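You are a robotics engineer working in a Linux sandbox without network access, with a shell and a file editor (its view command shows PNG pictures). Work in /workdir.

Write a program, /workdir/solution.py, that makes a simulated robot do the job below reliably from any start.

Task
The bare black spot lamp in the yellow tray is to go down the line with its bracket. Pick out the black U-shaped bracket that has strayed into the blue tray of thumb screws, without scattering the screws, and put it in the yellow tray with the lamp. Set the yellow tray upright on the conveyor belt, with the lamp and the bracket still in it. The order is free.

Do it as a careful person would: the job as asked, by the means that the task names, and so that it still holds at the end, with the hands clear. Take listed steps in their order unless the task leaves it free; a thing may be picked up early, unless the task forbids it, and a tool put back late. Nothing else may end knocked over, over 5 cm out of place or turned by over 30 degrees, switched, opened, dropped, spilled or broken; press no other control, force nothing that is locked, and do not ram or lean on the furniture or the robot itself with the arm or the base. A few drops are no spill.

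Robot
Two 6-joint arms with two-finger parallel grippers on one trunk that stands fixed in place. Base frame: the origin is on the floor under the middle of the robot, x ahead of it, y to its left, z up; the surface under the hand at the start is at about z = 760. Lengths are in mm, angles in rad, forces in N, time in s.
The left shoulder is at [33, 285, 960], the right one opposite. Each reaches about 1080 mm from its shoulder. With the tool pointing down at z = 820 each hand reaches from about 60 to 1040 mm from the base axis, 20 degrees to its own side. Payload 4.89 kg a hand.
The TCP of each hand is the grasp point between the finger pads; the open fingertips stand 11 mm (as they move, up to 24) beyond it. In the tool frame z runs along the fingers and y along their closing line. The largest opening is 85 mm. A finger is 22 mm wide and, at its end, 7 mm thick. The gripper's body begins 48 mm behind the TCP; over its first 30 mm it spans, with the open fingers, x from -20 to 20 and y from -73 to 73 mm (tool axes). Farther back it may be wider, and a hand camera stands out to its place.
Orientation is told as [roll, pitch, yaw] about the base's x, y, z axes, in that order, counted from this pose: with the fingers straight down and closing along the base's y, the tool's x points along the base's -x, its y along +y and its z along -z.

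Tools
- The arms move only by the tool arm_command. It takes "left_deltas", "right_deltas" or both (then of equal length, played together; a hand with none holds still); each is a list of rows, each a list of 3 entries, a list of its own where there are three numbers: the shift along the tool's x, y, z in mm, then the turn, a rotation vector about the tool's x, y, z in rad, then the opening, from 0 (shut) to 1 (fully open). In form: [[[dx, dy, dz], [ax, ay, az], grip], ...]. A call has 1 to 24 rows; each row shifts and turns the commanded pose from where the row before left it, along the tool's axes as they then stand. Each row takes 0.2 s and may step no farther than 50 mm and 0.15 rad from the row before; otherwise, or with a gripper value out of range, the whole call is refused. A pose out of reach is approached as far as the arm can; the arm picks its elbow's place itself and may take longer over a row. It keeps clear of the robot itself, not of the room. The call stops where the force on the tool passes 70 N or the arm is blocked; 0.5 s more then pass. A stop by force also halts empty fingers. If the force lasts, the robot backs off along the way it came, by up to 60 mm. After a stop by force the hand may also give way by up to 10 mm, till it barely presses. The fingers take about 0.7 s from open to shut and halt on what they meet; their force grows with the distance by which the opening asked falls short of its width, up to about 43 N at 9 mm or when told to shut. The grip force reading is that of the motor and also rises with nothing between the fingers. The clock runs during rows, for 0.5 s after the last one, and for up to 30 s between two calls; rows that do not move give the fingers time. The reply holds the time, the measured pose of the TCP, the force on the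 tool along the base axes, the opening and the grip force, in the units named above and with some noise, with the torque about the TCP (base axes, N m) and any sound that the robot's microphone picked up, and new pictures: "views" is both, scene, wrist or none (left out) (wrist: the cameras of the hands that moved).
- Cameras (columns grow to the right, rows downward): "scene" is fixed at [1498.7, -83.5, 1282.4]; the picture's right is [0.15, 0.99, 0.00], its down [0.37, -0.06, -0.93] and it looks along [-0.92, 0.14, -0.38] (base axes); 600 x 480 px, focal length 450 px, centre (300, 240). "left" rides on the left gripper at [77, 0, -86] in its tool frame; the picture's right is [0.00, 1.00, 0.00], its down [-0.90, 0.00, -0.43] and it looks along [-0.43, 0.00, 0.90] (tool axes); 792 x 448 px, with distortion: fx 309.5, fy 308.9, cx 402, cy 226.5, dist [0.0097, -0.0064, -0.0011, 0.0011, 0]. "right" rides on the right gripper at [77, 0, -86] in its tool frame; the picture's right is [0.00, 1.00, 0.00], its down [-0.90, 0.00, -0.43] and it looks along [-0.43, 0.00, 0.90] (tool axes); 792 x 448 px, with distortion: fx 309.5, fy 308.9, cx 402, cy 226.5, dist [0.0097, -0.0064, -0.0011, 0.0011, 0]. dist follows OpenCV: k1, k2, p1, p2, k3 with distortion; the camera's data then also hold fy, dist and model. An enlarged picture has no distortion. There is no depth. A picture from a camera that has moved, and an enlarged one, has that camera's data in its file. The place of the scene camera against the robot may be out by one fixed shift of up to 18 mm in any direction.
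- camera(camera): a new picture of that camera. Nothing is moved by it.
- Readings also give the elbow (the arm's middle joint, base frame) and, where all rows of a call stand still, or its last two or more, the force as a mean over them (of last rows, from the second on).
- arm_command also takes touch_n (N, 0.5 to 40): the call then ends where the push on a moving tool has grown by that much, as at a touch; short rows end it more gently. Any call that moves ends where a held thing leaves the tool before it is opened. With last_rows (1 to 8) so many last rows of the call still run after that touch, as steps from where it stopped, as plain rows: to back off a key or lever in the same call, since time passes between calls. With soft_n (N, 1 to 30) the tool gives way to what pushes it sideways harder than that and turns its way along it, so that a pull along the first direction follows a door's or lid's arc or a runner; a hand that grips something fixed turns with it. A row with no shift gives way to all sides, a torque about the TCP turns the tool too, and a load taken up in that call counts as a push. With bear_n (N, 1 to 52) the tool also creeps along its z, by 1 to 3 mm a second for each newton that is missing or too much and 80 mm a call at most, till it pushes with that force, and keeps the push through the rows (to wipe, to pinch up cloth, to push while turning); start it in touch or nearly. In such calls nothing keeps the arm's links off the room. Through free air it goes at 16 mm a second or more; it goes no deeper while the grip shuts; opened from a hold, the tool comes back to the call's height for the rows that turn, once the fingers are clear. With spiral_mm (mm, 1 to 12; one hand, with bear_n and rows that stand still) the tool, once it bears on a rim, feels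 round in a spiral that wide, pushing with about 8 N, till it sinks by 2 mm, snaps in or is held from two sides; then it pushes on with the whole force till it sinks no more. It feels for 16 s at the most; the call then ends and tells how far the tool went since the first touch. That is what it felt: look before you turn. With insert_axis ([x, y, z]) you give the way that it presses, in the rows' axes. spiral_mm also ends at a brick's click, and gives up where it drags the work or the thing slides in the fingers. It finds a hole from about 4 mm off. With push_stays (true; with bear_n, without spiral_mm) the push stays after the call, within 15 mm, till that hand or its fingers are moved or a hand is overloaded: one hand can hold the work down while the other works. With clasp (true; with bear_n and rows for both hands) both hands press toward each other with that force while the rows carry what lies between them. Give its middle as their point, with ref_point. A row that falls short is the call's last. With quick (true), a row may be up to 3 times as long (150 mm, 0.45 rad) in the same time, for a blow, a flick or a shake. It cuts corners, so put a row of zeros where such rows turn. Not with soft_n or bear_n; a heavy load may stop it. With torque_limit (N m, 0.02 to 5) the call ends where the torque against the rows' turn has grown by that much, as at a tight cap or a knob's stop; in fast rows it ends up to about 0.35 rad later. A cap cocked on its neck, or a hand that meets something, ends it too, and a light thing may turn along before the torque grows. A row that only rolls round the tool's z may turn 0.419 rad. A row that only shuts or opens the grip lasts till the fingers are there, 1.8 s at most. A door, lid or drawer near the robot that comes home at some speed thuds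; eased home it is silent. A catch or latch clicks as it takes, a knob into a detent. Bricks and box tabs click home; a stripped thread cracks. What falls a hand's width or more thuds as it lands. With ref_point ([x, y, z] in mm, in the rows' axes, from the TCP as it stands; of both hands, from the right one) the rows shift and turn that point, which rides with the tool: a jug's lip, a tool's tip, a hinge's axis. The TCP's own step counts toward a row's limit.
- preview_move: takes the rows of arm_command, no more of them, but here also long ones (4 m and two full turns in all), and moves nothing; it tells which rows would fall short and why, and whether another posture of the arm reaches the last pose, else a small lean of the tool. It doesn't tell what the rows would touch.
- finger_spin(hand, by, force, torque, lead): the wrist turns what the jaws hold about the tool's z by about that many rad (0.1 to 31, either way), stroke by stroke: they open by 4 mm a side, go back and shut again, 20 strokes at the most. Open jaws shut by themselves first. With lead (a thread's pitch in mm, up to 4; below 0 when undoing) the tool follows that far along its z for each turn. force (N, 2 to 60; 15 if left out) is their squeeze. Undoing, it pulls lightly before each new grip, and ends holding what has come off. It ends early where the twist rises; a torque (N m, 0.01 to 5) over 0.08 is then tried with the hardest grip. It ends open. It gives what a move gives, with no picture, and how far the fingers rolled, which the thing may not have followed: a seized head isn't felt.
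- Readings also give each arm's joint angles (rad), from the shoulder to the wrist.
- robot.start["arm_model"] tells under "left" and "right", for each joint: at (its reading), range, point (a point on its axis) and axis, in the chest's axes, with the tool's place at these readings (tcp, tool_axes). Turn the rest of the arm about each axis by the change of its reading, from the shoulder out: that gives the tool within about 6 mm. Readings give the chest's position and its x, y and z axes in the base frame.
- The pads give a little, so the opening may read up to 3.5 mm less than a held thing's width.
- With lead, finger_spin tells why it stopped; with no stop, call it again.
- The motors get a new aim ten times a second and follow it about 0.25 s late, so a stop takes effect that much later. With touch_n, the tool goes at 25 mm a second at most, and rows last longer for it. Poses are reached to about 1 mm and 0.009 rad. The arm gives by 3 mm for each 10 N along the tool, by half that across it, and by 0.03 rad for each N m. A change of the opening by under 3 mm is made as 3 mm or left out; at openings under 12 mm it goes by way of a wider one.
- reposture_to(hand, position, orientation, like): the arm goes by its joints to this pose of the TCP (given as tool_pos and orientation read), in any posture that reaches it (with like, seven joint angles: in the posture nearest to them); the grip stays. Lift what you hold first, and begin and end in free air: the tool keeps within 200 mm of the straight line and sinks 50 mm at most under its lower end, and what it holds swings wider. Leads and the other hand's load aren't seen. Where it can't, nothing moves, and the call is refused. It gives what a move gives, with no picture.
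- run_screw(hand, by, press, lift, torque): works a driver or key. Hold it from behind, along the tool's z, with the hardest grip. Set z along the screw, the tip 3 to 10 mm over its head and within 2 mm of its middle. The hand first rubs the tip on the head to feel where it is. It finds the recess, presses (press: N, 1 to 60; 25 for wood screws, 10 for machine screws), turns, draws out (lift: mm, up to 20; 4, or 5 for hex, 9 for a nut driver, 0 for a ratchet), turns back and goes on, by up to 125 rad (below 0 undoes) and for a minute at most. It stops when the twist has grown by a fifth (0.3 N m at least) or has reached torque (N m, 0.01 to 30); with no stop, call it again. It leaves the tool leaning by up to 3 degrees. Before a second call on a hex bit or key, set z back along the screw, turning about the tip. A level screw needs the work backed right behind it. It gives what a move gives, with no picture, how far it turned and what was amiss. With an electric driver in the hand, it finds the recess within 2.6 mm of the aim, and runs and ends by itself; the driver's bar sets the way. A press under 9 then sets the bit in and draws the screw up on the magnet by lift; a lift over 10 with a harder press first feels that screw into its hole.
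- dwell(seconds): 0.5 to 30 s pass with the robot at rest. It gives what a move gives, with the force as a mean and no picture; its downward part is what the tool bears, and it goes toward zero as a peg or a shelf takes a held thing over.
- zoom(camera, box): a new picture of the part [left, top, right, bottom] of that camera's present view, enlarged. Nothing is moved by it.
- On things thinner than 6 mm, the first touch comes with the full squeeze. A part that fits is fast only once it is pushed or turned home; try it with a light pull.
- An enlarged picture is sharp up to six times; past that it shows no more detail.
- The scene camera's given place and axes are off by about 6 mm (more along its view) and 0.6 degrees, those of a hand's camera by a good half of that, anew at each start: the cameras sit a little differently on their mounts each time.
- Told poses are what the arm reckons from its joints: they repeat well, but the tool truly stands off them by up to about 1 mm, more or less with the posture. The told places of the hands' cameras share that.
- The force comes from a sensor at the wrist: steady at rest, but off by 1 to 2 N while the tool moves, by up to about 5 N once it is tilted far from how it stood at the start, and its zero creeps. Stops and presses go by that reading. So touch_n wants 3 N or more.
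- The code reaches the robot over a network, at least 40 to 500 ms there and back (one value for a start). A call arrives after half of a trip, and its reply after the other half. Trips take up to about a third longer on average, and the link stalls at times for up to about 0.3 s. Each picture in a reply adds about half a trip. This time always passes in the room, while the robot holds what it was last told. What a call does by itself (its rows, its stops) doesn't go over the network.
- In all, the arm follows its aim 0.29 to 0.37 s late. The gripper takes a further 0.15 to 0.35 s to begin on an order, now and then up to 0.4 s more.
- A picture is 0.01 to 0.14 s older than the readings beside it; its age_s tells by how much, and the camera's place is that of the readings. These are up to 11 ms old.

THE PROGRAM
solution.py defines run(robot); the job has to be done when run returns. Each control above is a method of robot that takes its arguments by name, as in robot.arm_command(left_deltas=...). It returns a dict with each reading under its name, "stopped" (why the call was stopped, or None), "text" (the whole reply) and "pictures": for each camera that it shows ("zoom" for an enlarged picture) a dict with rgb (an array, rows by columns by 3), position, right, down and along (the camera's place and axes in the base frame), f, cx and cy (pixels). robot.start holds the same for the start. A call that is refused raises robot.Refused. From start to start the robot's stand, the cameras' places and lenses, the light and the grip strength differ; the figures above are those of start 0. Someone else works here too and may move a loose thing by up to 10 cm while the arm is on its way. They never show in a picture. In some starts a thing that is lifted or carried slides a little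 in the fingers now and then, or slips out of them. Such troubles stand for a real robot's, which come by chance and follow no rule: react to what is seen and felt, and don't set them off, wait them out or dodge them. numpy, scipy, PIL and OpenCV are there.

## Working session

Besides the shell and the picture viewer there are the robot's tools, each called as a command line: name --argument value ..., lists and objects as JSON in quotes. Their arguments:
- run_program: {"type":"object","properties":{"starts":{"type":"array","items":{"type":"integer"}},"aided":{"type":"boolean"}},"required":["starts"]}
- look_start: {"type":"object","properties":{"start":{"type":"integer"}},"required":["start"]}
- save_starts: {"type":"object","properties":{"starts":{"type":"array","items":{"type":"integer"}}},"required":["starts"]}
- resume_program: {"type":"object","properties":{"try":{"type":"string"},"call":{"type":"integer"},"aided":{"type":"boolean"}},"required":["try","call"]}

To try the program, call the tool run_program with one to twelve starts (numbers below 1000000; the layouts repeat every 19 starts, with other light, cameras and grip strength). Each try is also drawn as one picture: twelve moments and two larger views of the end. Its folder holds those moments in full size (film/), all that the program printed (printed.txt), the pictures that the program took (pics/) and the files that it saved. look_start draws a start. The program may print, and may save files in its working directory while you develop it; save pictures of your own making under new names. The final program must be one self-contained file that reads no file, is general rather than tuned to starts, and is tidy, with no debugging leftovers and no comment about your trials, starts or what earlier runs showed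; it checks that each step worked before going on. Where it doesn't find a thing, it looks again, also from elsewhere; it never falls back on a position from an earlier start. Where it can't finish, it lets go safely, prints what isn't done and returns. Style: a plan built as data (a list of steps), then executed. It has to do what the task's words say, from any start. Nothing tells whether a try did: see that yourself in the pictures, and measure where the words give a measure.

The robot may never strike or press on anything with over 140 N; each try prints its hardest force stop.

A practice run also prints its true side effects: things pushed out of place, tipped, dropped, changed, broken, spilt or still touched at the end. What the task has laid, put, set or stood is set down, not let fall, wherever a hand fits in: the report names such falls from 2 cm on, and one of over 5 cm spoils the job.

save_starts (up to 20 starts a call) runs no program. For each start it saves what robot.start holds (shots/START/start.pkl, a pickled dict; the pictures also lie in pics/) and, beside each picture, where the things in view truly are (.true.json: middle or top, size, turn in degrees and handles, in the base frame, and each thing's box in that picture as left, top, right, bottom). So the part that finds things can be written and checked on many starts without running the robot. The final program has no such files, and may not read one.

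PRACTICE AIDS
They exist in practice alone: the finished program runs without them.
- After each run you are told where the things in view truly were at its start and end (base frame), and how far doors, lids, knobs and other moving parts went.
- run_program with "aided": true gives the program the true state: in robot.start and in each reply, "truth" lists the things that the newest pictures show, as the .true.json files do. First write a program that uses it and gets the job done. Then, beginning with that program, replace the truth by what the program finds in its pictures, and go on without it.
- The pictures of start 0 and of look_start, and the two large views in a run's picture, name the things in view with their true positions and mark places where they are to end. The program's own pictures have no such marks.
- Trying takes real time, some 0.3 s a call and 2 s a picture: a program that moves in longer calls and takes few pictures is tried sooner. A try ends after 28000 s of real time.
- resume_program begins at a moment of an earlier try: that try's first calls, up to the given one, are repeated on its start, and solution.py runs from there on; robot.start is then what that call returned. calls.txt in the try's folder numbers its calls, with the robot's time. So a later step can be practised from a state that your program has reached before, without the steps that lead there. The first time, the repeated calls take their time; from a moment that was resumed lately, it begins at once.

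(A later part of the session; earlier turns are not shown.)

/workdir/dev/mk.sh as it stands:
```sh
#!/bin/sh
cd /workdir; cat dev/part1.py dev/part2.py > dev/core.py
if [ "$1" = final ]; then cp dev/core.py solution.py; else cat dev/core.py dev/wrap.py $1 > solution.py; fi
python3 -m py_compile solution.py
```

```bash
cd /workdir; cat dev/part2.py | sed -n 346,690p; cat dev/wrap.py; cat dev/sab1.py; cat dev/ed.py
```

```text
        foot = placed(inverse(self.belt) @ self.tray, rounded_rectangle(TRAY_FOOT, 12.0, 0.0))
        return bool(tilt(self.tray) < 0.1 and abs(foot[:, 0]).max() < BELT_WIDTH / 2 - 2.0)

    def bracket_is_done(self):
        return self.bracket_in_tray() and self.retakes["bracket"] <= 0

    def tray_is_done(self):
        return self.tray_on_belt() and self.retakes["tray"] <= 0

    def hands_are_empty(self):
        return self.load is None

    # Looking

    def clear_left_arm(self):
        self.arms.park("left")

    def find_belt(self):
        for point in BELT_LOOKOUTS:
            view = self.arms.look_at(point, TRAY_VIEW)
            fit = search_belt(view)
            if fit.score >= SURE:
                self.belt, self.belt_view = fit.pose, view
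                return
        raise Setback("the conveyor belt was not found")

    def find_tray(self):
        for rough in self.tray_leads():
            for _ in range(3):
                view = self.arms.look_at(rough[:3, 3], TRAY_VIEW)
                fit = search_tray(view)
                if fit.score < FAINT:
                    break
                centred, rough = apart(fit.pose, rough)[0] < 40.0, fit.pose
                if not centred:
                    continue
                if fit.score < 0.85:
                    others = [self.arms.look_at(rough[:3, 3], offset) for offset in SLANT_VIEWS[1:]]
                    fit = fit_tray([view] + others, rough, FREE)
                if fit.score < LIKELY:
                    break
                self.tray, self.tray_view = fit.pose, view
                if tilt(fit.pose) < 0.05 and abs(fit.pose[2, 3] - BENCH_Z) < 20.0:
                    self.tray = self.arms.calibrate(view, make_pose(fit.pose[:3, 3], turn(yaw=heading(fit.pose))))
                self.contents = tray_contents(view, self.tray)
                return
        raise Setback("the yellow tray was not found")

    def tray_leads(self):
        """Poses worth a close look: where it was last, then whatever the wide views suggest."""
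        if self.tray is not None:
            yield self.tray
        for point in BENCH_LOOKOUTS:
            fit = search_tray(self.arms.look_at(point, WIDE_VIEW))
            if fit.score >= FAINT:
                yield fit.pose

    def find_bracket(self):
        for point in self.bracket_leads():
            if self.examine(point, area_around(point, 150.0)):
                return
        raise Setback("the bracket was not found")

    def bracket_leads(self):
        """Places worth a close look: where it was last, then whatever the wide views suggest."""
        if self.bracket_last_seen is not None:
            yield self.bracket_last_seen
        for point in BENCH_LOOKOUTS:
            view = self.arms.look_at(point, WIDE_VIEW)
            area = screw_tray_area(view)
            if self.screw_area is None and len(area):
                self.screw_area = area
            if self.bracket_last_seen is not None:
                area = np.vstack([area, area_around(self.bracket_last_seen, 200.0),
                                  area_around(self.tray[:3, 3], 110.0)])
            fit = search_bracket([view], area)
            if fit.score >= FAINT:
                yield fit.pose[:3, 3]

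    def examine(self, point, area):
        """Looks for the bracket from above and, if it is not plain to see, from the sides as well."""
        views = [self.arms.look_at(point, offset) for offset in STEEP_VIEWS]
        fit = search_bracket(views, area)
        self.bracket_view, self.bracket_plain_from_above = views[-1], fit.score >= SURE
        if fit.score < SURE:
            fit = search_bracket(views + [self.arms.look_at(point, offset) for offset in SLANT_VIEWS], area)
        self.bracket = fit.pose if fit.score >= POSSIBLE else None
        if self.bracket is not None:
            self.bracket_last_seen = self.bracket[:3, 3]
        return self.bracket is not None

    def check_contents(self):
        self.find_tray()
        floor = placed(self.tray, FLOOR_GRID[::2, ::2][ON_FLOOR[::2, ::2]] + UP * (FLOOR_Z - BENCH_Z))
        fit = search_bracket([self.tray_view], floor)
        self.bracket = fit.pose
        if fit.score < LIKELY:
            self.examine(self.tray[:3, 3], floor)
        if not self.bracket_in_tray():
            raise Setback("the bracket is not in the yellow tray")
        self.bracket_last_seen = self.bracket[:3, 3]
        if 2.0 * depth_inside(self.contents).max() < LAMP_CORE:
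            raise Setback("the lamp is not in the yellow tray")

    def check_result(self):
        self.clear_left_arm()
        self.check_contents()
        if not self.tray_on_belt():
            raise Setback("the yellow tray does not stand on the belt")

    # The bracket

    def take_bracket(self):
        arms = self.arms
        self.retakes["bracket"] -= 1
        middle = self.bracket[:3, 3] if self.screw_area is None else self.screw_area.mean(axis=0)
        pinch, thickness = choose_pinch(arms, self.bracket_view, self.bracket, self.tray, middle,
                                        self.failed_pinches)
        hold = inverse(self.bracket) @ pinch
        above = backed_off(pinch, max(75.0, (TRAVEL_Z - pinch[2, 3]) / -pinch[2, 2]))
        arms.travel({"right": above}, thickness + PINCH_ROOM)
        self.confirm_bracket()
        pinch = self.bracket @ hold
        arms.move({"right": backed_off(pinch, 75.0)}, step=20.0)
        stopped = arms.move({"right": pinch}, step=4.0, touch=TOUCH)
        if stopped and apart(arms.pose("right"), pinch)[0] > 8.0:
            self.failed_pinches.append(pinch)
            raise Setback("the fingers met something above the bracket")
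        self.confirm_bracket()
        arms.grip(["right"], 0.0)
        self.load = Load(arms, "bracket", arms.aim["right"] @ inverse(hold), ["right"], thickness)
        if self.load.empty_hands():
            self.failed_pinches.append(pinch)
            raise Setback("the fingers did not close on the bracket")
        self.carry_bracket(shifted(self.load.pose, UP * LIFT), step=20.0)

    def confirm_bracket(self):
        """Looks once more, on the way in, at a bracket that shows from above."""
        if self.bracket_plain_from_above:
            fit = fit_bracket([self.arms.view()], self.bracket)
            distance, angle = apart(fit.pose, self.bracket)
            if fit.score < POSSIBLE or distance > 10.0 or angle > 0.25:
                raise Setback("the bracket is no longer where it was seen")
            self.bracket = fit.pose

    def carry_bracket(self, goal, step=40.0):
        stopped = self.load.carry(goal, step)
        self.bracket_last_seen = self.load.pose[:3, 3]
        if self.load.empty_hands():
            raise Setback("the bracket slipped out of the fingers")
        if stopped:
            raise Setback(f"the bracket could not be carried: {stopped}")

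    def put_bracket_in_tray(self):
        load = self.load
        if self.bracket_in_tray():
            self.contents &= ~bracket_shadow(self.tray_view, self.tray, self.bracket)
        for _ in range(4):
            rest = choose_rest(self.arms, load, self.tray, self.contents)
            self.carry_bracket(shifted(rest, UP * LIFT))
            if not self.tray_is_in_place():
                continue
            self.carry_bracket(shifted(rest, UP * 62.0), step=20.0)
            height = load.lower(rest, TOUCH)
            if load.empty_hands():
                raise Setback("the bracket slipped out of the fingers")
            if height is not None and height < 32.0:
                self.let_go()
                return
            self.carry_bracket(shifted(rest, UP * LIFT), step=20.0)
        raise Setback("the bracket could not be lowered onto the yellow tray's floor")

    def tray_is_in_place(self):
        """Looks past the held bracket. If the tray has been moved, notes where it is now."""
        view = self.arms.view()
        for plate in BRACKET_PLATES:
            view.cover(placed(self.load.pose, plate), margin=22)
        fit = fit_tray([view], self.tray)
        distance, angle = apart(fit.pose, self.tray)
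        if fit.score >= LIKELY and distance < 7.0 and angle < 0.08:
            return True
        fit = search_tray(view)
        if fit.score < LIKELY:
            raise Setback("the yellow tray is no longer where it was seen")
        half_turn = np.pi if apart(fit.pose, self.tray)[1] > np.pi / 2 else 0.0
        self.tray = at_height(fit.pose, BENCH_Z) @ make_pose(axes=turn(yaw=half_turn))
        self.contents |= tray_contents(view, self.tray)
        return False

    # The tray

    def plan_transfer(self):
        """Chooses the holds on the walls and a clear stretch of belt that the hands reach."""
        self.retakes["tray"] -= 1
        frame, half = wall_frame(self.tray)
        along, room = belt_room(self.belt_view, self.belt, self.tray)
        spots = [(self.belt @ make_pose([0.0, y, 0.0]), spare)
                 for y, spare in zip(along, room - half - 35.0) if spare > 0]
        for places, lean in product(wall_choices(self.tray_view, frame, half, self.blocked_hands), (0.15, 0.3, 0.45)):
            holds = {hand: wall_hold(hand, half, place, lean) for hand, place in places.items()}
            lift = UP * (LIFT if len(holds) == 2 else SAGGING_LIFT)

            def stretch(pose):
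                return max(self.arms.stretch(hand, shifted(pose, lift) @ hold) for hand, hold in holds.items())
            rated = [(stretch(spot) - min(spare, 50.0), spot) for spot, spare in spots if stretch(spot) <= REACH]
            if rated and stretch(frame) <= REACH:
                to_frame = inverse(self.tray) @ frame
                self.wall_holds = {hand: to_frame @ hold for hand, hold in holds.items()}
                self.belt_place = min(rated, key=lambda spot: spot[0])[1] @ inverse(to_frame)
                return
        raise Setback("the hands do not reach both the tray and a clear stretch of the belt")

    def take_tray(self):
        arms, hands = self.arms, list(self.wall_holds)

        def holds(back):
            return {hand: backed_off(self.tray @ hold, back) for hand, hold in self.wall_holds.items()}
        if "right" in hands:
            arms.travel({"right": holds(95.0)["right"]}, TRAY_LIP + PINCH_ROOM)
        else:
            arms.park("right")
        if "left" in hands:
            arms.travel({"left": shifted(holds(95.0)["left"], UP * 30.0)}, TRAY_LIP + PINCH_ROOM)
        self.tray = self.confirm_tray(12.0)
        stopped = arms.move(holds(55.0), step=20.0) or arms.move(holds(0.0), step=4.0, touch=TOUCH)
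        if stopped and max(apart(arms.pose(hand), hold)[0] for hand, hold in holds(0.0).items()) > 8.0:
            self.confirm_tray(16.0)
            self.blocked_hands += [hand for hand in hands if f"{hand} hand" in stopped]
            raise Setback("the fingers met something at the tray's rim")
        self.confirm_tray(16.0)
        arms.grip(hands, 0.0)
        self.load = Load(arms, "tray", self.tray, hands, TRAY_LIP)
        if self.load.empty_hands():
            self.blocked_hands += self.load.empty_hands()
            raise Setback("the fingers did not close on the tray's walls")

    def confirm_tray(self, tolerance):
        """The tray's pose as the right hand sees it on its way in."""
        if "right" not in self.wall_holds:
            return self.tray
        fit = fit_tray([self.arms.view()], self.tray)
        distance, angle = apart(fit.pose, self.tray)
        if fit.score < POSSIBLE or distance > tolerance or angle > 0.12:
            raise Setback("the yellow tray is no longer where it was seen")
        return fit.pose

    def carry_tray(self):
        """Up, then across. If one of two hands loses its hold, the other goes on alone."""
        load = self.load
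        while True:
            stopped = load.carry(at_height(load.pose, max(load.source[2, 3], BENCH_Z) + load.lift))
            if not stopped and not load.empty_hands():
                stopped = load.carry(at_height(self.belt_place, load.pose[2, 3]))
            self.tray = at_height(load.pose, BENCH_Z)
            self.bracket_last_seen = self.tray[:3, 3]
            if not load.withdraw_empty_hand():
                break
        if load.empty_hands():
            raise Setback("the tray slipped out of the fingers")
        if stopped:
            raise Setback(f"the tray could not be carried: {stopped}")

    def set_tray_down(self):
        load = self.load
        height = load.lower(self.belt_place, TOUCH)
        if height is not None and height > 10.0:
            # A tray that hangs askew touches with one edge first.
            load.withdraw_empty_hand()
            height = load.lower(self.belt_place, FIRM_TOUCH)
        if load.empty_hands() == list(load.holds):
            raise Setback("the tray slipped out of the fingers")
        if height is None or height > 32.0:
            raise Setback("the tray did not come to rest on the belt")
        self.let_go()

    # Letting go

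    def let_go(self):
        load, self.load = self.load, None
        self.retakes[load.name] = 0
        load.release()

    def make_safe(self):
        """Puts back what is still held, opens the fingers and lifts the hands clear."""
        load, self.load = self.load, None
        if load is not None:
            moved = apart(load.pose, load.source)[0] > 5.0
            if moved and load.empty_hands() == list(load.holds):
                self.retakes[load.name] = 2
            elif moved:
                load.put_back()
                self.bracket_last_seen = load.source[:3, 3]
                if load.name == "tray":
                    self.tray = load.source
            load.release()
        self.arms.rise(HANDS)


# ------------------------------------------------------------------------------------------ plan

Step = namedtuple("Step", "name action skip_if", defaults=[None])

PLAN = [
    Step("move the left arm aside", Job.clear_left_arm),
    Step("find the yellow tray", Job.find_tray),
    Step("find the bracket", Job.find_bracket),
    Step("pick the bracket up", Job.take_bracket, Job.bracket_is_done),
    Step("put the bracket in the yellow tray", Job.put_bracket_in_tray, Job.hands_are_empty),
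    Step("find the conveyor belt", Job.find_belt),
    Step("see that the lamp and the bracket are in the tray", Job.check_contents),
    Step("choose the holds and the place on the belt", Job.plan_transfer, Job.tray_is_done),
    Step("take the tray by its walls", Job.take_tray, Job.tray_is_done),
    Step("carry the tray over the belt", Job.carry_tray, Job.hands_are_empty),
    Step("set the tray down on the belt", Job.set_tray_down, Job.hands_are_empty),
    Step("see that the tray stands on the belt with both in it", Job.check_result),
]


def execute(job, plan):
    """Runs the steps in order. Returns those that are not done."""
    for index, step in enumerate(plan):
        if step.skip_if and step.skip_if(job):
            continue
        try:
            step.action(job)
        except Setback as setback:
            print(f"Setback at '{step.name}': {setback}.")
            job.make_safe()
            return plan[index:]
    return []


def run(robot):
    job = Job(robot)
    for _ in range(PASSES):
        undone = execute(job, PLAN)
        if not undone:
            print("Done: the yellow tray stands on the belt with the lamp and the bracket in it.")
            return
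    print("Not done: " + "; ".join(step.name for step in undone) + ".")


# ===== dev wrapper =====
import pickle, time, traceback
_run = run
LOG = None
def log(*a):
    print(*a, file=LOG, flush=True)
def fmt(p):
    if p is None: return 'None'
    return '%s %s' % (np.round(p[:3,3],1).tolist(), np.round(Rotation.from_matrix(p[:3,:3]).as_euler('xyz'),2).tolist())
class Proxy:
    def __init__(s, r): s.r=r; s.start=r.start; s.Refused=r.Refused; s.n=0; s.last=r.start; s.hook=None; s.truth={}
    def arm_command(s, **k):
        s.n+=1; x=s.r.arm_command(**k); s.last=x
        for h in HANDS:
            if h+'_deltas' in k:
                log(' #%d'%s.n,h[0],len(k[h+'_deltas']),'T' if 'touch_n' in k else '','t',x['time_s'],x[h+'_tool_pos'],x[h+'_orientation'],'F',x[h+'_wrist_force'],'gap',x[h+'_finger_gap'],x[h+'_gripper_force'],(x['stopped'] or '')[:70])
        for l in x['text'].split('\n'):
            if l and not l.startswith(('left_','right_','chest','time_s','stopped')): log('   TEXT',l[:200])
        return x
    def __getattr__(s,n):
        def f(**k):
            s.n+=1; return getattr(s.r,n)(**k)
        return f
    def camera(s, camera):
        s.n+=1; x=s.r.camera(camera=camera); t=x.get('truth'); t=t['things'] if isinstance(t,dict) else (t or [])
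        T={y['name']:y for y in t if y['name'] in('reserve lamp bracket','pass tray','conveyor belt')}
        s.truth.update(T)
        pickle.dump(dict(pictures=x['pictures'],truth=t,gap=s.last.get(camera+'_finger_gap')),open('c%03d_%s.pkl'%(s.n,camera),'wb'))
        log(' #%d'%s.n,'PIC',camera,*['%s %s %s %s'%(k.split()[-1],y['centre'],y['yaw'],y['tilt']) for k,y in T.items() if k!='conveyor belt'])
        return x
_depth=[0]
def traced(name):
    f=globals()[name]
    def g(*a,**k):
        _depth[0]+=1
        try: r=f(*a,**k)
        finally: _depth[0]-=1
        if _depth[0]==0: log('   FIT',name,'%.2f'%r.score,fmt(r.pose))
        return r
    globals()[name]=g
for _n in ['search_tray','search_bracket','fit_tray','fit_bracket','search_belt']: traced(_n)
def _step(st):
    def a(job):
        log('STEP',st.name)
        try: st.action(job)
        except Setback as e: log('SETBACK',e); raise
    return st._replace(action=a)
def run(robot):
    global LOG
    LOG=open('log.txt','w')
    p=Proxy(robot)
    if 'sabotage' in globals(): sabotage(p)
    PLAN[:]=[_step(s) for s in PLAN]
    try: _run(p)
    except Exception: log(traceback.format_exc()); raise

# ===== sabotage: drop the bracket on its way =====
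import os
def sabotage(p):
    log('CWD', os.getcwd())
    rng=np.random.default_rng(int(abs(p.start['left_tool_pos'][0]*1000+p.start['right_tool_pos'][1]*77)))
    orig=Load.carry; st={'n':0}
    share=rng.uniform(0.0,1.0)
    def carry(self,goal,step=25.0,touch=None):
        if self.name=='bracket':
            st['n']+=1
            if st['n']==2:
                log('SABOTAGE drop at share %.2f'%share); print('drop at share %.2f'%share)
                orig(self,between(self.pose,goal,share),step)
                a=self.arms
                a.opening['right']=8.0
                a.follow({'right':[shifted(a.aim['right'],(0,-25.0*(i+1),0)) for i in range(3)]})
                a.grip(['right'],0.0)
                return 'the held thing left the tool'
        return orig(self,goal,step,touch)
    Load.carry=carry
class F:
    def __init__(s,path): s.p=path; s.t=open(path).read()
    def rep(s,a,b):
        assert s.t.count(a)==1,(s.t.count(a),a)
        s.t=s.t.replace(a,b)
    def save(s): open(s.p,'w').write(s.t)
```

```bash
cd /workdir; dev/mk.sh; python3 -m pyflakes dev/core.py 2>&1 | head; awk 'length>120' dev/core.py | wc -l; cat dev/t5.py; cat dev/t2.py | head -40; ls runs | tail -5
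```

```text
python3.13: No module named pyflakes
0
import sys; sys.path.insert(0,'dev')
from t2 import *
for run in sorted(glob.glob('runs/009_start*')):
    out=[]
    fs=sorted(glob.glob(run+'/c0*_right.pkl'))
    for fn in (fs[1],fs[9],fs[-1]):
        v,T=load(fn); f=search_tray(v); depth=(BENCH_Z-f.pose[2,3])/v.axes[2][2]
        v,T=load(fn,depth); tray=shifted(f.pose,depth*v.axes[2])
        inside = placed(tray, FLOOR_GRID[::2, ::2] + UP * (FLOOR_Z - BENCH_Z))
        inside = inside[np.all(abs(FLOOR_GRID[::2, ::2, :2]) < TRAY_FOOT, axis=-1)]
        b=search_bracket([v],inside)
        out.append('%s %.2f %s'%(fn[-14:-10],b.score,np.round(b.pose[:3,3]-tray[:3,3]) if b.pose is not None else None))
    print(run,out)
import sys, pickle, glob, re, numpy as np
sys.path.insert(0,'dev')
from core import *
def load(f, depth=0.0):
    d=pickle.load(open(f,'rb')); h='left' if 'left' in f.split('/')[-1] else 'right'
    p=dict(d['pictures'][h])
    ax=np.array([p['right'],p['down'],p['along']],float)
    tc=np.array([[0,1,0],[-0.9,0,-0.43],[-0.43,0,0.9]]); tc=tc/np.linalg.norm(tc,axis=1)[:,None]
    R=ax.T@tc; tool=make_pose(np.array(p['position'])-R@CAMERA,R)
    p['position']=np.array(p['position'])+depth*ax[2]
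    T={y['name']:y for y in d['truth']}
    return View(p,tool,d["gap"] or 85.0,0.0),T
if __name__=='__main__':
  for run in sorted(glob.glob('runs/00[78]_start*')):
    v,T=load(run+'/c005_right.pkl')
    tr=np.array(T['pass tray']['centre'])
    f0=search_tray(v); f=fit_tray([v],f0.pose,(0,1,2,5))
    depth=(BENCH_Z-f.pose[2,3])/v.axes[2][2]
    v2,_=load(run+'/c005_right.pkl',depth); f2=search_tray(v2)
    print(run,'%.2f %.2f %.2f'%(f0.score,f.score,f2.score),'depth %.1f'%depth,np.round(f0.pose[:2,3]-tr[:2],1),np.round(f2.pose[:2,3]-tr[:2],1))
    for fn in sorted(glob.glob(run+'/c0*_right.pkl'))[2:9]:
        out=[]
        for dd in (0,depth):
            v,T=load(fn,dd)
            if 'reserve lamp bracket' not in T: break
            b=np.array(T['reserve lamp bracket']['centre'])
            if abs(b[2]-792)>1 or v.position[2]>1100: break
            fb=fit_bracket([v],make_pose([b[0],b[1],764],turn(yaw=np.pi/2)))
            out.append('%.2f %s'%(fb.score,np.round(fb.pose[:2,3]-b[:2],1)))
        if out: print('    ',fn[-14:],out)
011_start43
011_start44
011_start45
011_start46
011_start47
```

run_program --starts '[50,51,52,53]' --aided true

```text
start 50: the program ran to its end; ended at 106 s after 46 calls; force stops 0; side effects: none; picture: runs/012_start50/film.png
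truly, at the start (base frame, mm): reserve lamp bracket middle [510.0, 180.0, 792.0], turned -90.0 degrees; pass tray middle [580.0, -368.0, 787.0], turned -90.0 degrees; conveyor belt middle [847.0, 350.0, 730.0], turned -90.0 degrees; lamp bracket middle [597.0, 424.0, 866.0], turned -32.0 degrees; lamp bracket middle [606.0, 421.0, 882.0], turned -136.0 degrees; lamp bracket middle [520.0, 393.0, 847.0], turned -40.0 degrees; lamp bracket middle [603.0, 419.0, 854.0], turned 73.0 degrees; lamp bracket middle [572.0, 428.0, 859.0], turned 117.0 degrees; lamp bracket middle [603.0, 439.0, 865.0], turned -110.0 degrees; thumb screw middle [648.0, 207.0, 774.0], turned 47.0 degrees; thumb screw middle [673.0, 225.0, 771.0], turned 91.0 degrees; thumb screw middle [650.0, 168.0, 775.0], turned 117.0 degrees; lamp bracket middle [469.0, 370.0, 862.0], turned 140.0 degrees; thumb screw middle [660.0, 196.0, 772.0], turned 150.0 degrees; lamp bracket middle [602.0, 379.0, 811.0], turned 1.0 degrees; thumb screw middle [609.0, 162.0, 777.0], turned 105.0 degrees
truly, at the end (base frame, mm): reserve lamp bracket middle [885.0, 15.0, 792.0], turned -89.0 degrees; pass tray middle [847.0, -17.0, 787.0], turned -89.0 degrees; conveyor belt middle [847.0, 350.0, 730.0], turned -90.0 degrees; white lamp wire middle [831.0, 2.0, 796.0]; black lamp wire middle [835.0, 5.0, 795.0]; spot lamp middle [817.0, -50.0, 788.0], turned -90.0 degrees; lamp bracket middle [482.0, 619.0, 900.0], turned 85.0 degrees; lamp bracket middle [454.0, 601.0, 896.0], turned 83.0 degrees; L-103 lamp plug middle [789.0, 51.0, 768.0], turned 69.0 degrees; lamp bracket middle [511.0, 473.0, 899.0], turned -68.0 degrees; lamp bracket middle [496.0, 643.0, 874.0], turned -99.0 degrees; lamp bracket middle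 [563.0, 546.0, 876.0], turned -159.0 degrees; lamp bracket middle [481.0, 476.0, 893.0], turned -144.0 degrees; lamp bracket middle [465.0, 566.0, 860.0], turned -24.0 degrees; lamp bracket middle [454.0, 511.0, 865.0], turned 152.0 degrees; lamp bracket middle [504.0, 563.0, 845.0], turned 24.0 degrees
truly, parts that move: test button slides from 0 (shut) to 4 (open) mm: -0 at the start, -0 to -0 on the way, -0 at the end; tester power switch turns from 0 (shut) to 90 (open) degrees: 0 at the start, 0 to 0 on the way, 0 at the end
Done: the yellow tray stands on the belt with the lamp and the bracket in it.

start 51: the program ran to its end; ended at 99 s after 48 calls; force stops 0; side effects: none; picture: runs/012_start51/film.png
truly, at the start (base frame, mm): reserve lamp bracket middle [510.0, 230.0, 792.0], turned -90.0 degrees; pass tray middle [580.0, -318.0, 787.0], turned -90.0 degrees; conveyor belt middle [847.0, 400.0, 730.0], turned -90.0 degrees; lamp bracket middle [520.0, 443.0, 847.0], turned -40.0 degrees; lamp bracket middle [597.0, 474.0, 866.0], turned -32.0 degrees; lamp bracket middle [606.0, 471.0, 882.0], turned -136.0 degrees; lamp bracket middle [469.0, 420.0, 862.0], turned 140.0 degrees; lamp bracket middle [572.0, 478.0, 859.0], turned 117.0 degrees; lamp bracket middle [603.0, 469.0, 854.0], turned 73.0 degrees; lamp bracket middle [603.0, 489.0, 865.0], turned -110.0 degrees; lamp bracket middle [511.0, 523.0, 899.0], turned -68.0 degrees; lamp bracket middle [474.0, 448.0, 855.0], turned -135.0 degrees; lamp bracket middle [507.0, 439.0, 810.0], turned 154.0 degrees; lamp bracket middle [523.0, 476.0, 851.0], turned 173.0 degrees; lamp bracket middle [602.0, 429.0, 811.0], turned 1.0 degrees; lamp bracket middle [525.0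, 506.0, 842.0], turned 86.0 degrees
truly, at the end (base frame, mm): reserve lamp bracket middle [893.0, -4.0, 792.0], turned -89.0 degrees; pass tray middle [849.0, -11.0, 787.0], turned -89.0 degrees; conveyor belt middle [847.0, 400.0, 730.0], turned -90.0 degrees; white lamp wire middle [830.0, 9.0, 796.0]; black lamp wire middle [834.0, 11.0, 795.0]; spot lamp middle [819.0, -43.0, 788.0], turned -89.0 degrees; lamp bracket middle [511.0, 523.0, 899.0], turned -68.0 degrees; lamp bracket middle [481.0, 526.0, 893.0], turned -144.0 degrees; L-103 lamp plug middle [786.0, 57.0, 768.0], turned 69.0 degrees; lamp bracket middle [563.0, 596.0, 876.0], turned -159.0 degrees; lamp bracket middle [454.0, 561.0, 865.0], turned 152.0 degrees; lamp bracket middle [559.0, 570.0, 865.0], turned 101.0 degrees; lamp bracket middle [504.0, 613.0, 845.0], turned 24.0 degrees; lamp bracket middle [450.0, 553.0, 837.0], turned -106.0 degrees; lamp bracket middle [557.0, 602.0, 866.0], turned 24.0 degrees; lamp bracket middle [496.0, 545.0, 839.0], turned 104.0 degrees
truly, parts that move: test button slides from 0 (shut) to 4 (open) mm: -0 at the start, -0 to -0 on the way, -0 at the end; tester power switch turns from 0 (shut) to 90 (open) degrees: 0 at the start, 0 to 0 on the way, 0 at the end
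Done: the yellow tray stands on the belt with the lamp and the bracket in it.

start 52: the program ran to its end; ended at 108 s after 46 calls; force stops 0; side effects: none; picture: runs/012_start52/film.png
truly, at the start (base frame, mm): reserve lamp bracket middle [510.0, 230.0, 792.0], turned -90.0 degrees; pass tray middle [580.0, -318.0, 787.0], turned -90.0 degrees; conveyor belt middle [847.0, 400.0, 730.0], turned -90.0 degrees; lamp bracket middle [606.0, 471.0, 882.0], turned -136.0 degrees; lamp bracket middle [597.0, 474.0, 866.0], turned -32.0 degrees; lamp bracket middle [520.0, 443.0, 847.0], turned -40.0 degrees; lamp bracket middle [572.0, 478.0, 859.0], turned 117.0 degrees; lamp bracket middle [603.0, 469.0, 854.0], turned 73.0 degrees; white lamp wire middle [564.0, -298.0, 796.0]; black lamp wire middle [567.0, -296.0, 795.0]; lamp bracket middle [603.0, 489.0, 865.0], turned -110.0 degrees; lamp bracket middle [511.0, 523.0, 899.0], turned -68.0 degrees; lamp bracket middle [469.0, 420.0, 862.0], turned 140.0 degrees; spot lamp middle [550.0, -350.0, 788.0], turned -90.0 degrees; lamp bracket middle [608.0, 545.0, 880.0], turned 24.0 degrees; lamp bracket middle [523.0, 476.0, 851.0], turned 173.0 degrees
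truly, at the end (base frame, mm): reserve lamp bracket middle [893.0, -15.0, 792.0], turned -90.0 degrees; pass tray middle [848.0, -17.0, 787.0], turned -90.0 degrees; conveyor belt middle [847.0, 400.0, 730.0], turned -90.0 degrees; white lamp wire middle [831.0, 3.0, 796.0]; black lamp wire middle [834.0, 5.0, 795.0]; spot lamp middle [818.0, -50.0, 788.0], turned -90.0 degrees; lamp bracket middle [482.0, 669.0, 900.0], turned 85.0 degrees; lamp bracket middle [511.0, 523.0, 899.0], turned -68.0 degrees; L-103 lamp plug middle [788.0, 52.0, 768.0], turned 69.0 degrees; lamp bracket middle [481.0, 526.0, 893.0], turned -144.0 degrees; lamp bracket middle [563.0, 596.0, 876.0], turned -159.0 degrees; lamp bracket middle [454.0, 561.0, 865.0], turned 152.0 degrees; lamp bracket middle [559.0, 570.0, 865.0], turned 101.0 degrees; lamp bracket middle [465.0, 616.0, 860.0], turned -24.0 degrees; lamp bracket middle [496.0, 693.0, 874.0], turned -99.0 degrees; lamp bracket middle [504.0, 613.0, 845.0], turned 24.0 degrees
truly, parts that move: test button slides from 0 (shut) to 4 (open) mm: -0 at the start, -0 to -0 on the way, -0 at the end; tester power switch turns from 0 (shut) to 90 (open) degrees: 0 at the start, 0 to 0 on the way, 0 at the end
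Done: the yellow tray stands on the belt with the lamp and the bracket in it.

start 53: the program ran to its end; ended at 102 s after 46 calls; force stops 0; side effects: none; picture: runs/012_start53/film.png
truly, at the start (base frame, mm): reserve lamp bracket middle [510.0, 230.0, 792.0], turned -90.0 degrees; pass tray middle [580.0, -318.0, 787.0], turned -90.0 degrees; conveyor belt middle [847.0, 400.0, 730.0], turned -90.0 degrees; white lamp wire middle [564.0, -298.0, 796.0]; black lamp wire middle [567.0, -296.0, 795.0]; spot lamp middle [550.0, -350.0, 788.0], turned -90.0 degrees; lamp bracket middle [597.0, 474.0, 866.0], turned -32.0 degrees; lamp bracket middle [606.0, 471.0, 882.0], turned -136.0 degrees; lamp bracket middle [520.0, 443.0, 847.0], turned -40.0 degrees; thumb screw middle [609.0, 212.0, 777.0], turned 105.0 degrees; thumb screw middle [650.0, 218.0, 775.0], turned 117.0 degrees; thumb screw middle [579.0, 209.0, 771.0], turned 111.0 degrees; thumb screw middle [648.0, 257.0, 774.0], turned 47.0 degrees; thumb screw middle [643.0, 185.0, 774.0], turned -65.0 degrees; thumb screw middle [626.0, 185.0, 771.0], turned -100.0 degrees; thumb screw middle [558.0, 202.0, 777.0], turned -24.0 degrees
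truly, at the end (base frame, mm): reserve lamp bracket middle [889.0, 16.0, 792.0], turned -90.0 degrees; pass tray middle [848.0, -18.0, 787.0], turned -90.0 degrees; conveyor belt middle [847.0, 400.0, 730.0], turned -90.0 degrees; white lamp wire middle [829.0, 2.0, 796.0]; black lamp wire middle [833.0, 4.0, 795.0]; spot lamp middle [818.0, -51.0, 788.0], turned -89.0 degrees; lamp bracket middle [482.0, 669.0, 900.0], turned 85.0 degrees; lamp bracket middle [511.0, 523.0, 899.0], turned -68.0 degrees; L-103 lamp plug middle [785.0, 49.0, 768.0], turned 70.0 degrees; lamp bracket middle [481.0, 526.0, 893.0], turned -144.0 degrees; lamp bracket middle [454.0, 651.0, 896.0], turned 83.0 degrees; lamp bracket middle [563.0, 596.0, 876.0], turned -159.0 degrees; lamp bracket middle [454.0, 561.0, 865.0], turned 152.0 degrees; lamp bracket middle [559.0, 570.0, 865.0], turned 101.0 degrees; lamp bracket middle [465.0, 616.0, 860.0], turned -24.0 degrees; lamp bracket middle [504.0, 613.0, 845.0], turned 24.0 degrees
truly, parts that move: test button slides from 0 (shut) to 4 (open) mm: -0 at the start, -0 to -0 on the way, -0 at the end; tester power switch turns from 0 (shut) to 90 (open) degrees: 0 at the start, 0 to 0 on the way, 0 at the end
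Done: the yellow tray stands on the belt with the lamp and the bracket in it.
```

View /workdir/runs/012_start50/film.png

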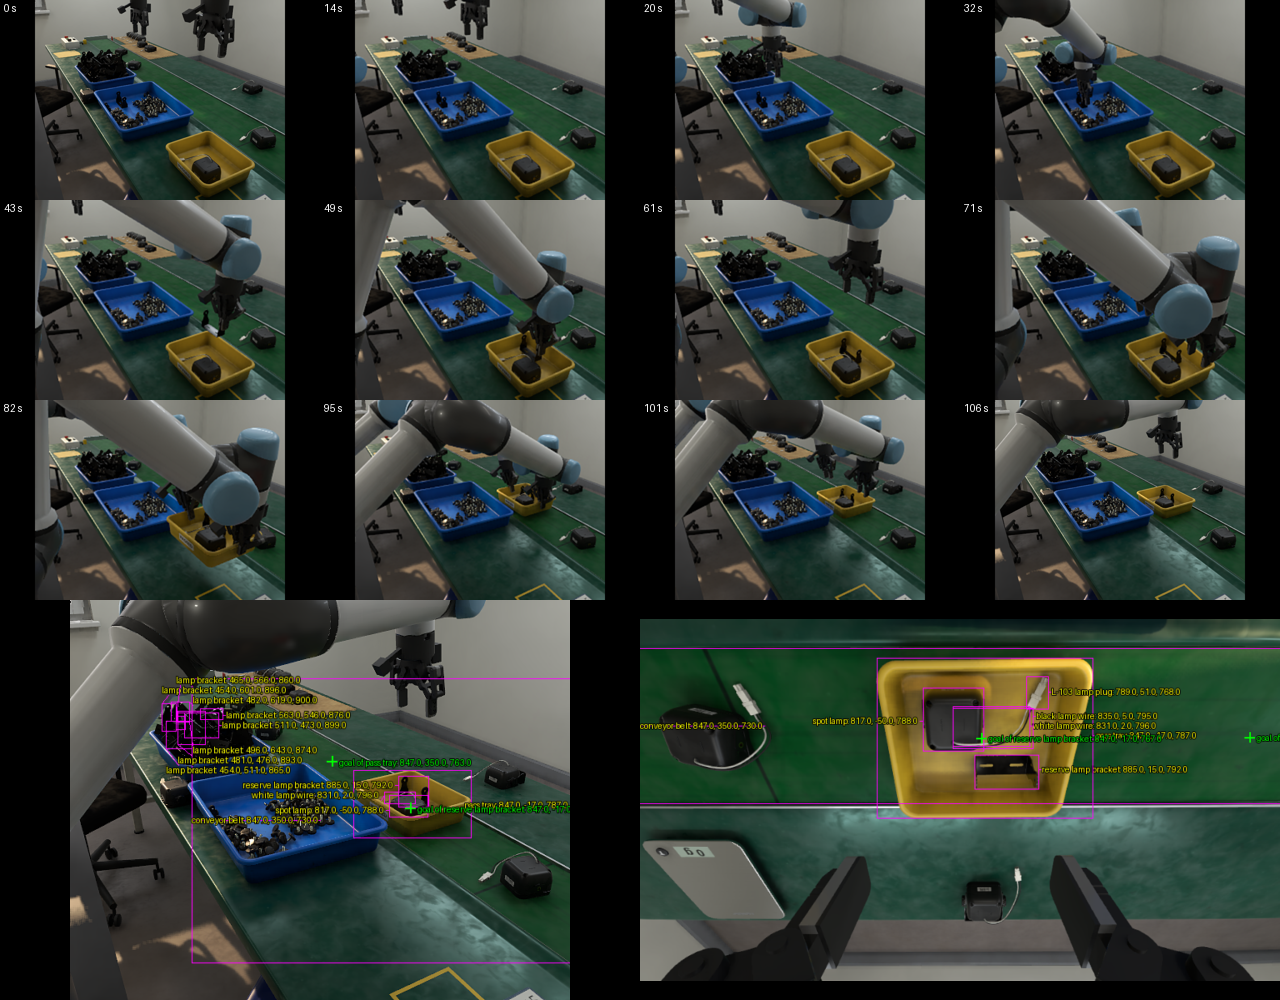

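```bash
cd /workdir; python3 dev/t5.py; cut -c1-190 runs/012_start50/log.txt
```

```text
runs/009_start101 ['c005 0.07 [-38.  60.  18.]', 'c029 0.69 [40. 30.  4.]', 'c048 0.62 [40. 29.  4.]']
runs/009_start102 ['c005 0.00 None', 'c029 0.69 [41. 35.  4.]', 'c048 0.66 [41. 35.  4.]']
runs/009_start103 ['c005 0.11 [-58.  64.  18.]', 'c029 0.68 [42. 33.  4.]', 'c048 0.60 [42. 32.  4.]']
runs/009_start104 ['c005 0.05 [-69.  69.  18.]', 'c028 0.65 [40. 26.  4.]', 'c047 0.59 [40. 25.  4.]']
runs/009_start105 ['c005 0.16 [-42.  59.  18.]', 'c029 0.76 [44.  2.  4.]', 'c048 0.69 [44.  2.  4.]']
runs/009_start106 ['c005 0.10 [-39.  60.  18.]', 'c029 0.70 [40. 30.  4.]', 'c048 0.60 [42. 30.  4.]']
runs/009_start107 ['c005 0.00 None', 'c029 0.66 [41. 34.  4.]', 'c050 0.64 [42. 33.  4.]']
runs/009_start108 ['c005 0.08 [-60.  64.  18.]', 'c029 0.69 [41. 34.  4.]', 'c048 0.59 [41. 33.  4.]']
runs/009_start109 ['c005 0.06 [58. 92. 18.]', 'c029 0.69 [41. 35.  4.]', 'c048 0.64 [42. 34.  4.]']
runs/009_start110 ['c005 0.12 [-59.  64.  18.]', 'c029 0.72 [45.  2.  4.]', 'c048 0.63 [46.  2.  4.]']
runs/009_start111 ['c005 0.15 [-57.  64.  18.]', 'c029 0.75 [40. 32.  4.]', 'c048 0.72 [41. 32.  4.]']
runs/009_start112 ['c005 0.10 [-59.  64.  18.]', 'c029 0.74 [41. 31.  4.]', 'c048 0.61 [42. 30.  4.]']
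STEP move the left arm aside
 #1 l 9  t 2.8 [449.1, 579.4, 1149.8] [-0.002, -0.003, 0.003] F [0.0, -0.5, 0.2] gap 85.2 0.0 
   TEXT left joints allow a turn about the tool's z of: [2.269, -3.665]
STEP find the yellow tray
 #2 r 5  t 5.4 [547.2, -80.6, 1133.2] [0.0, 0.0, 0.0] F [0.0, 0.7, -0.1] gap 85.2 0.1 
   TEXT right joints allow a turn about the tool's z of: [2.618, -3.316]
 #3 PIC right bracket [510.0, 180.0, 792.0] -90.0 0 tray [580.0, -368.0, 787.0] -90.0 0
   FIT search_tray 0.90 [581.8, -368.1, 769.0] [0.0, 0.0, -3.13]
 #4 r 7  t 9.6 [588.8, -367.4, 1014.1] [0.0, 0.0, 0.0] F [0.1, 0.5, 0.1] gap 85.2 0.0 
   TEXT right joints allow a turn about the tool's z of: [3.142, -2.793]
 #5 PIC right bracket [510.0, 180.0, 792.0] -90.0 0 tray [580.0, -368.0, 787.0] -90.0 0
   FIT search_tray 0.91 [580.8, -370.0, 768.5] [0.0, 0.0, -3.14]
STEP find the bracket
 #6 r 7  t 14.5 [547.3, -80.8, 1133.5] [0.0, 0.0, 0.0] F [-0.3, 0.6, 0.1] gap 85.2 0.0 
   TEXT right joints allow a turn about the tool's z of: [2.618, -3.316]
 #7 PIC right bracket [510.0, 180.0, 792.0] -90.0 0 tray [580.0, -368.0, 787.0] -90.0 0
   FIT search_bracket 0.76 [514.0, 175.5, 764.0] [0.0, 0.0, 1.57]
 #8 r 6  t 19.7 [536.6, 85.1, 953.4] [-0.003, 0.0, 0.0] F [0.6, 0.5, 0.4] gap 85.2 0.1 
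   TEXT right joints allow a turn about the tool's z of: [2.443, -3.665]
 #9 PIC right bracket [510.0, 180.0, 792.0] -90.0 0 tray [580.0, -368.0, 787.0] -90.0 0
 #10 r 3  t 21.5 [535.9, 185.0, 953.3] [-0.003, 0.0, 0.0] F [0.6, 0.1, 0.0] gap 85.2 0.1 
   TEXT right joints allow a turn about the tool's z of: [2.269, -3.665]
 #11 PIC right bracket [510.0, 180.0, 792.0] -90.0 0 tray [580.0, -368.0, 787.0] -90.0 0
   FIT search_bracket 0.76 [515.0, 177.0, 764.0] [0.0, 0.0, 1.58]
STEP pick the bracket up
 #12 r 2  t 26.2 [516.1, 139.9, 889.6] [-0.002, 0.002, 0.016] F [0.2, 0.3, 0.7] gap 33.6 0.1 
   TEXT right joints allow a turn about the tool's z of: [2.269, -3.665]
 #13 PIC right bracket [510.0, 180.0, 792.0] -90.0 0 tray [580.0, -368.0, 787.0] -90.0 0
   FIT fit_bracket 0.80 [515.0, 177.0, 764.0] [0.0, 0.0, 1.58]
 #14 r 1  t 27.5 [516.1, 140.0, 886.7] [-0.002, 0.002, 0.016] F [1.0, 0.7, 0.1] gap 33.6 0.1 
   TEXT right joints allow a turn about the tool's z of: [2.269, -3.665]
 #15 r 19 T t 32.0 [516.5, 140.5, 812.0] [-0.002, 0.004, 0.016] F [0.3, 0.3, 0.1] gap 33.6 0.1 
   TEXT right joints allow a turn about the tool's z of: [2.269, -3.665]
 #16 PIC right bracket [510.0, 180.0, 792.0] -90.0 0 tray [580.0, -368.0, 787.0] -90.0 0
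   FIT fit_bracket 0.81 [514.5, 176.0, 764.0] [0.0, 0.0, 1.58]
 #17 r 3  t 34.5 [516.5, 140.5, 812.0] [0.0, 0.002, 0.016] F [0.4, 0.4, 0.0] gap 1.2 36.6 
   TEXT right joints allow a turn about the tool's z of: [2.269, -3.665]
 #18 r 10  t 37.2 [515.6, 140.4, 917.9] [-0.002, 0.002, 0.016] F [0.2, 0.8, -0.8] gap 1.2 36.8 
   TEXT right joints allow a turn about the tool's z of: [2.269, -3.665]
STEP put the bracket in the yellow tray
 #19 r 22  t 43.0 [624.5, -373.7, 917.6] [0.004, 0.002, 0.009] F [-0.3, 0.8, -0.8] gap 1.2 36.9 
   TEXT right joints allow a turn about the tool's z of: [3.142, -2.793]
 #20 PIC right bracket [618.0, -336.0, 898.0] -89.0 0 tray [580.0, -368.0, 787.0] -90.0 0
   FIT fit_tray 0.81 [583.8, -370.1, 760.0] [0.0, 0.0, -3.14]
 #21 r 5  t 45.4 [624.8, -373.5, 873.6] [0.004, 0.002, 0.009] F [-0.1, -0.3, -0.5] gap 1.2 37.0 
   TEXT right joints allow a turn about the tool's z of: [3.142, -2.793]
 #22 r 13 T t 48.7 [624.7, -373.5, 824.8] [0.004, 0.002, 0.009] F [-0.1, -0.1, -0.3] gap 1.2 36.9 
   TEXT right joints allow a turn about the tool's z of: [3.142, -2.793]
 #23 r 21 T t 51.1 [625.2, -373.5, 811.9] [0.004, 0.002, 0.009] F [0.4, 0.2, 1.5] gap 1.2 37.1 stopped in row 9 (right hand): the force on the tool changed by as muc
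   TEXT right joints allow a turn about the tool's z of: [3.142, -2.793]
 #24 r 3  t 52.9 [625.2, -373.5, 812.0] [0.004, 0.002, 0.009] F [0.3, 0.3, 1.2] gap 25.9 0.0 
   TEXT right joints allow a turn about the tool's z of: [3.142, -2.793]
 #25 r 4  t 54.5 [624.4, -373.4, 890.0] [0.004, 0.002, 0.009] F [0.6, 0.8, -0.1] gap 25.9 0.1 
   TEXT right joints allow a turn about the tool's z of: [3.142, -2.793]
STEP find the conveyor belt
 #26 r 9  t 57.0 [836.0, -65.7, 1026.0] [0.0, -0.143, 0.004] F [-0.1, -0.1, 0.2] gap 85.2 0.0 
   TEXT right joints allow a turn about the tool's z of: [2.793, -3.316]
 #27 PIC right bracket [619.0, -336.0, 792.0] -89.0 0 tray [580.0, -368.0, 787.0] -90.0 0
   FIT search_belt 0.94 [852.0, 7.4, 760.0] [0.0, 0.0, 0.01]
STEP see that the lamp and the bracket are in the tray
 #28 r 9  t 61.4 [591.3, -369.6, 1013.5] [0.003, -0.007, 0.002] F [0.2, 0.7, 0.1] gap 85.2 0.2 
   TEXT right joints allow a turn about the tool's z of: [3.142, -2.793]
 #29 PIC right bracket [619.0, -336.0, 792.0] -89.0 0 tray [580.0, -368.0, 787.0] -90.0 0
   FIT search_tray 0.91 [585.1, -370.4, 760.0] [0.0, 0.0, -3.14]
   FIT search_bracket 0.74 [623.0, -338.6, 764.0] [0.0, 0.0, 1.58]
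STEP choose the holds and the place on the belt
STEP take the tray by its walls
 #30 r 4  t 65.7 [571.1, -488.5, 900.5] [0.152, -0.148, -0.016] F [0.5, 0.2, 0.3] gap 41.2 0.0 
   TEXT right joints allow a turn about the tool's z of: [3.491, -2.443]
 #31 l 20  t 70.6 [563.2, -253.2, 930.4] [-0.149, -0.15, 0.028] F [0.1, -0.6, 0.5] gap 40.8 0.1 
   TEXT left joints allow a turn about the tool's z of: [3.84, -2.269]
 #32 PIC right bracket [619.0, -336.0, 792.0] -89.0 0 tray [580.0, -368.0, 787.0] -90.0 0
   FIT fit_tray 0.78 [585.1, -370.4, 760.0] [0.0, 0.0, -3.14]
 #33 l 4  t 72.6 [569.3, -258.3, 862.4] [-0.15, -0.152, 0.03] F [0.8, -0.5, 1.1] gap 40.8 0.1 
 #33 r 4  t 72.6 [577.8, -482.3, 861.0] [0.152, -0.148, -0.016] F [0.3, 0.8, 0.9] gap 41.2 0.2 
   TEXT left joints allow a turn about the tool's z of: [3.84, -2.269]
   TEXT right joints allow a turn about the tool's z of: [3.491, -2.443]
 #34 l 14 T t 76.2 [577.7, -266.6, 808.5] [-0.15, -0.152, 0.03] F [0.5, -0.7, 0.9] gap 40.8 0.1 
 #34 r 14 T t 76.2 [586.0, -474.6, 808.2] [0.152, -0.148, -0.016] F [0.1, 0.1, 0.5] gap 41.2 0.2 
   TEXT left joints allow a turn about the tool's z of: [3.84, -2.269]
   TEXT right joints allow a turn about the tool's z of: [3.491, -2.618]
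 #35 PIC right bracket [619.0, -336.0, 792.0] -89.0 0 tray [580.0, -368.0, 787.0] -90.0 0
   FIT fit_tray 0.82 [584.1, -370.4, 760.0] [0.0, 0.0, -3.14]
 #36 l 3  t 79.3 [578.2, -265.6, 808.4] [-0.149, -0.152, 0.028] F [-0.5, 4.3, 1.4] gap 8.4 43.7 
 #36 r 3  t 79.3 [586.2, -476.4, 807.0] [0.147, -0.148, -0.019] F [0.7, -4.3, 0.2] gap 8.4 44.5 
   TEXT left joints allow a turn about the tool's z of: [3.84, -2.269]
   TEXT right joints allow a turn about the tool's z of: [3.491, -2.618]
STEP carry the tray over the belt
 #37 l 8  t 81.7 [577.9, -265.5, 913.4] [-0.148, -0.152, 0.026] F [-1.0, 3.8, -0.5] gap 8.4 43.9 
 #37 r 8  t 81.7 [585.9, -476.2, 912.5] [0.147, -0.146, -0.019] F [1.4, -4.8, -2.0] gap 8.4 43.9 
   TEXT left joints allow a turn about the tool's z of: [3.84, -2.269]
   TEXT right joints allow a turn about the tool's z of: [3.491, -2.618]
 #38 l 24  t 87.2 [824.9, 64.3, 913.5] [-0.148, -0.159, 0.03] F [0.1, 2.9, -0.1] gap 8.4 43.5 
 #38 r 24  t 87.2 [833.9, -147.0, 912.3] [0.147, -0.14, -0.016] F [0.3, -3.2, -1.7] gap 8.4 43.6 
   TEXT left joints allow a turn about the tool's z of: [3.316, -2.793]
   TEXT right joints allow a turn about the tool's z of: [2.793, -3.142]
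 #39 l 5  t 89.0 [843.8, 89.4, 913.6] [-0.147, -0.157, 0.033] F [-0.2, 2.4, -0.6] gap 8.4 43.6 
 #39 r 5  t 89.0 [853.4, -121.8, 911.9] [0.147, -0.138, -0.014] F [-0.5, -2.8, -2.0] gap 8.4 44.2 
   TEXT left joints allow a turn about the tool's z of: [3.316, -2.793]
   TEXT right joints allow a turn about the tool's z of: [2.793, -3.142]
STEP set the tray down on the belt
 #40 l 24 T t 94.5 [843.2, 89.0, 820.4] [-0.148, -0.152, 0.032] F [0.0, 1.6, 0.4] gap 8.4 43.9 
 #40 r 24 T t 94.5 [853.0, -122.2, 819.1] [0.147, -0.147, -0.016] F [0.0, -1.6, -1.5] gap 8.4 44.2 
   TEXT left joints allow a turn about the tool's z of: [3.316, -2.793]
   TEXT right joints allow a turn about the tool's z of: [2.793, -3.142]
 #41 l 21 T t 96.9 [843.1, 89.2, 808.5] [-0.148, -0.15, 0.033] F [1.4, -0.8, 0.8] gap 8.4 43.0 stopped in row 9 (right hand): the force on the tool changed by as muc
 #41 r 21 T t 96.9 [853.4, -122.0, 807.0] [0.148, -0.148, -0.014] F [-0.6, -1.3, 1.0] gap 8.4 43.7 stopped in row 9 (right hand): the force on the tool changed by as muc
   TEXT left joints allow a turn about the tool's z of: [3.316, -2.793]
   TEXT right joints allow a turn about the tool's z of: [2.793, -3.142]
 #42 l 3  t 98.9 [842.8, 88.3, 808.5] [-0.148, -0.148, 0.033] F [0.1, -0.9, 0.5] gap 33.1 0.2 
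 #42 r 3  t 98.9 [853.4, -122.0, 807.0] [0.148, -0.148, -0.014] F [-0.1, 0.1, 0.8] gap 33.1 0.1 
   TEXT left joints allow a turn about the tool's z of: [3.316, -2.793]
   TEXT right joints allow a turn about the tool's z of: [2.793, -3.142]
 #43 l 5  t 100.6 [829.9, 101.2, 889.8] [-0.148, -0.148, 0.033] F [0.1, -0.5, 0.6] gap 33.1 0.0 
 #43 r 5  t 100.6 [840.7, -134.5, 889.1] [0.148, -0.148, -0.014] F [0.3, 1.0, -0.2] gap 33.1 0.1 
   TEXT left joints allow a turn about the tool's z of: [3.142, -2.793]
   TEXT right joints allow a turn about the tool's z of: [2.793, -3.142]
STEP see that the tray stands on the belt with both in it
 #44 l 15  t 104.4 [448.0, 578.4, 1148.5] [-0.007, -0.005, 0.004] F [0.0, -0.9, 0.6] gap 84.8 0.1 
   TEXT left joints allow a turn about the tool's z of: [2.269, -3.665]
 #45 r 4  t 106.0 [825.0, -40.0, 1023.5] [0.0, -0.124, 0.004] F [0.0, 0.3, -0.2] gap 85.2 0.2 
   TEXT right joints allow a turn about the tool's z of: [2.618, -3.316]
 #46 PIC right bracket [885.0, 15.0, 792.0] -89.0 0 tray [847.0, -17.0, 787.0] -89.0 0
   FIT search_tray 0.95 [851.3, -19.4, 759.0] [0.0, 0.0, 0.02]
   FIT search_bracket 0.69 [889.0, 11.8, 764.0] [0.0, 0.0, 1.61]
```

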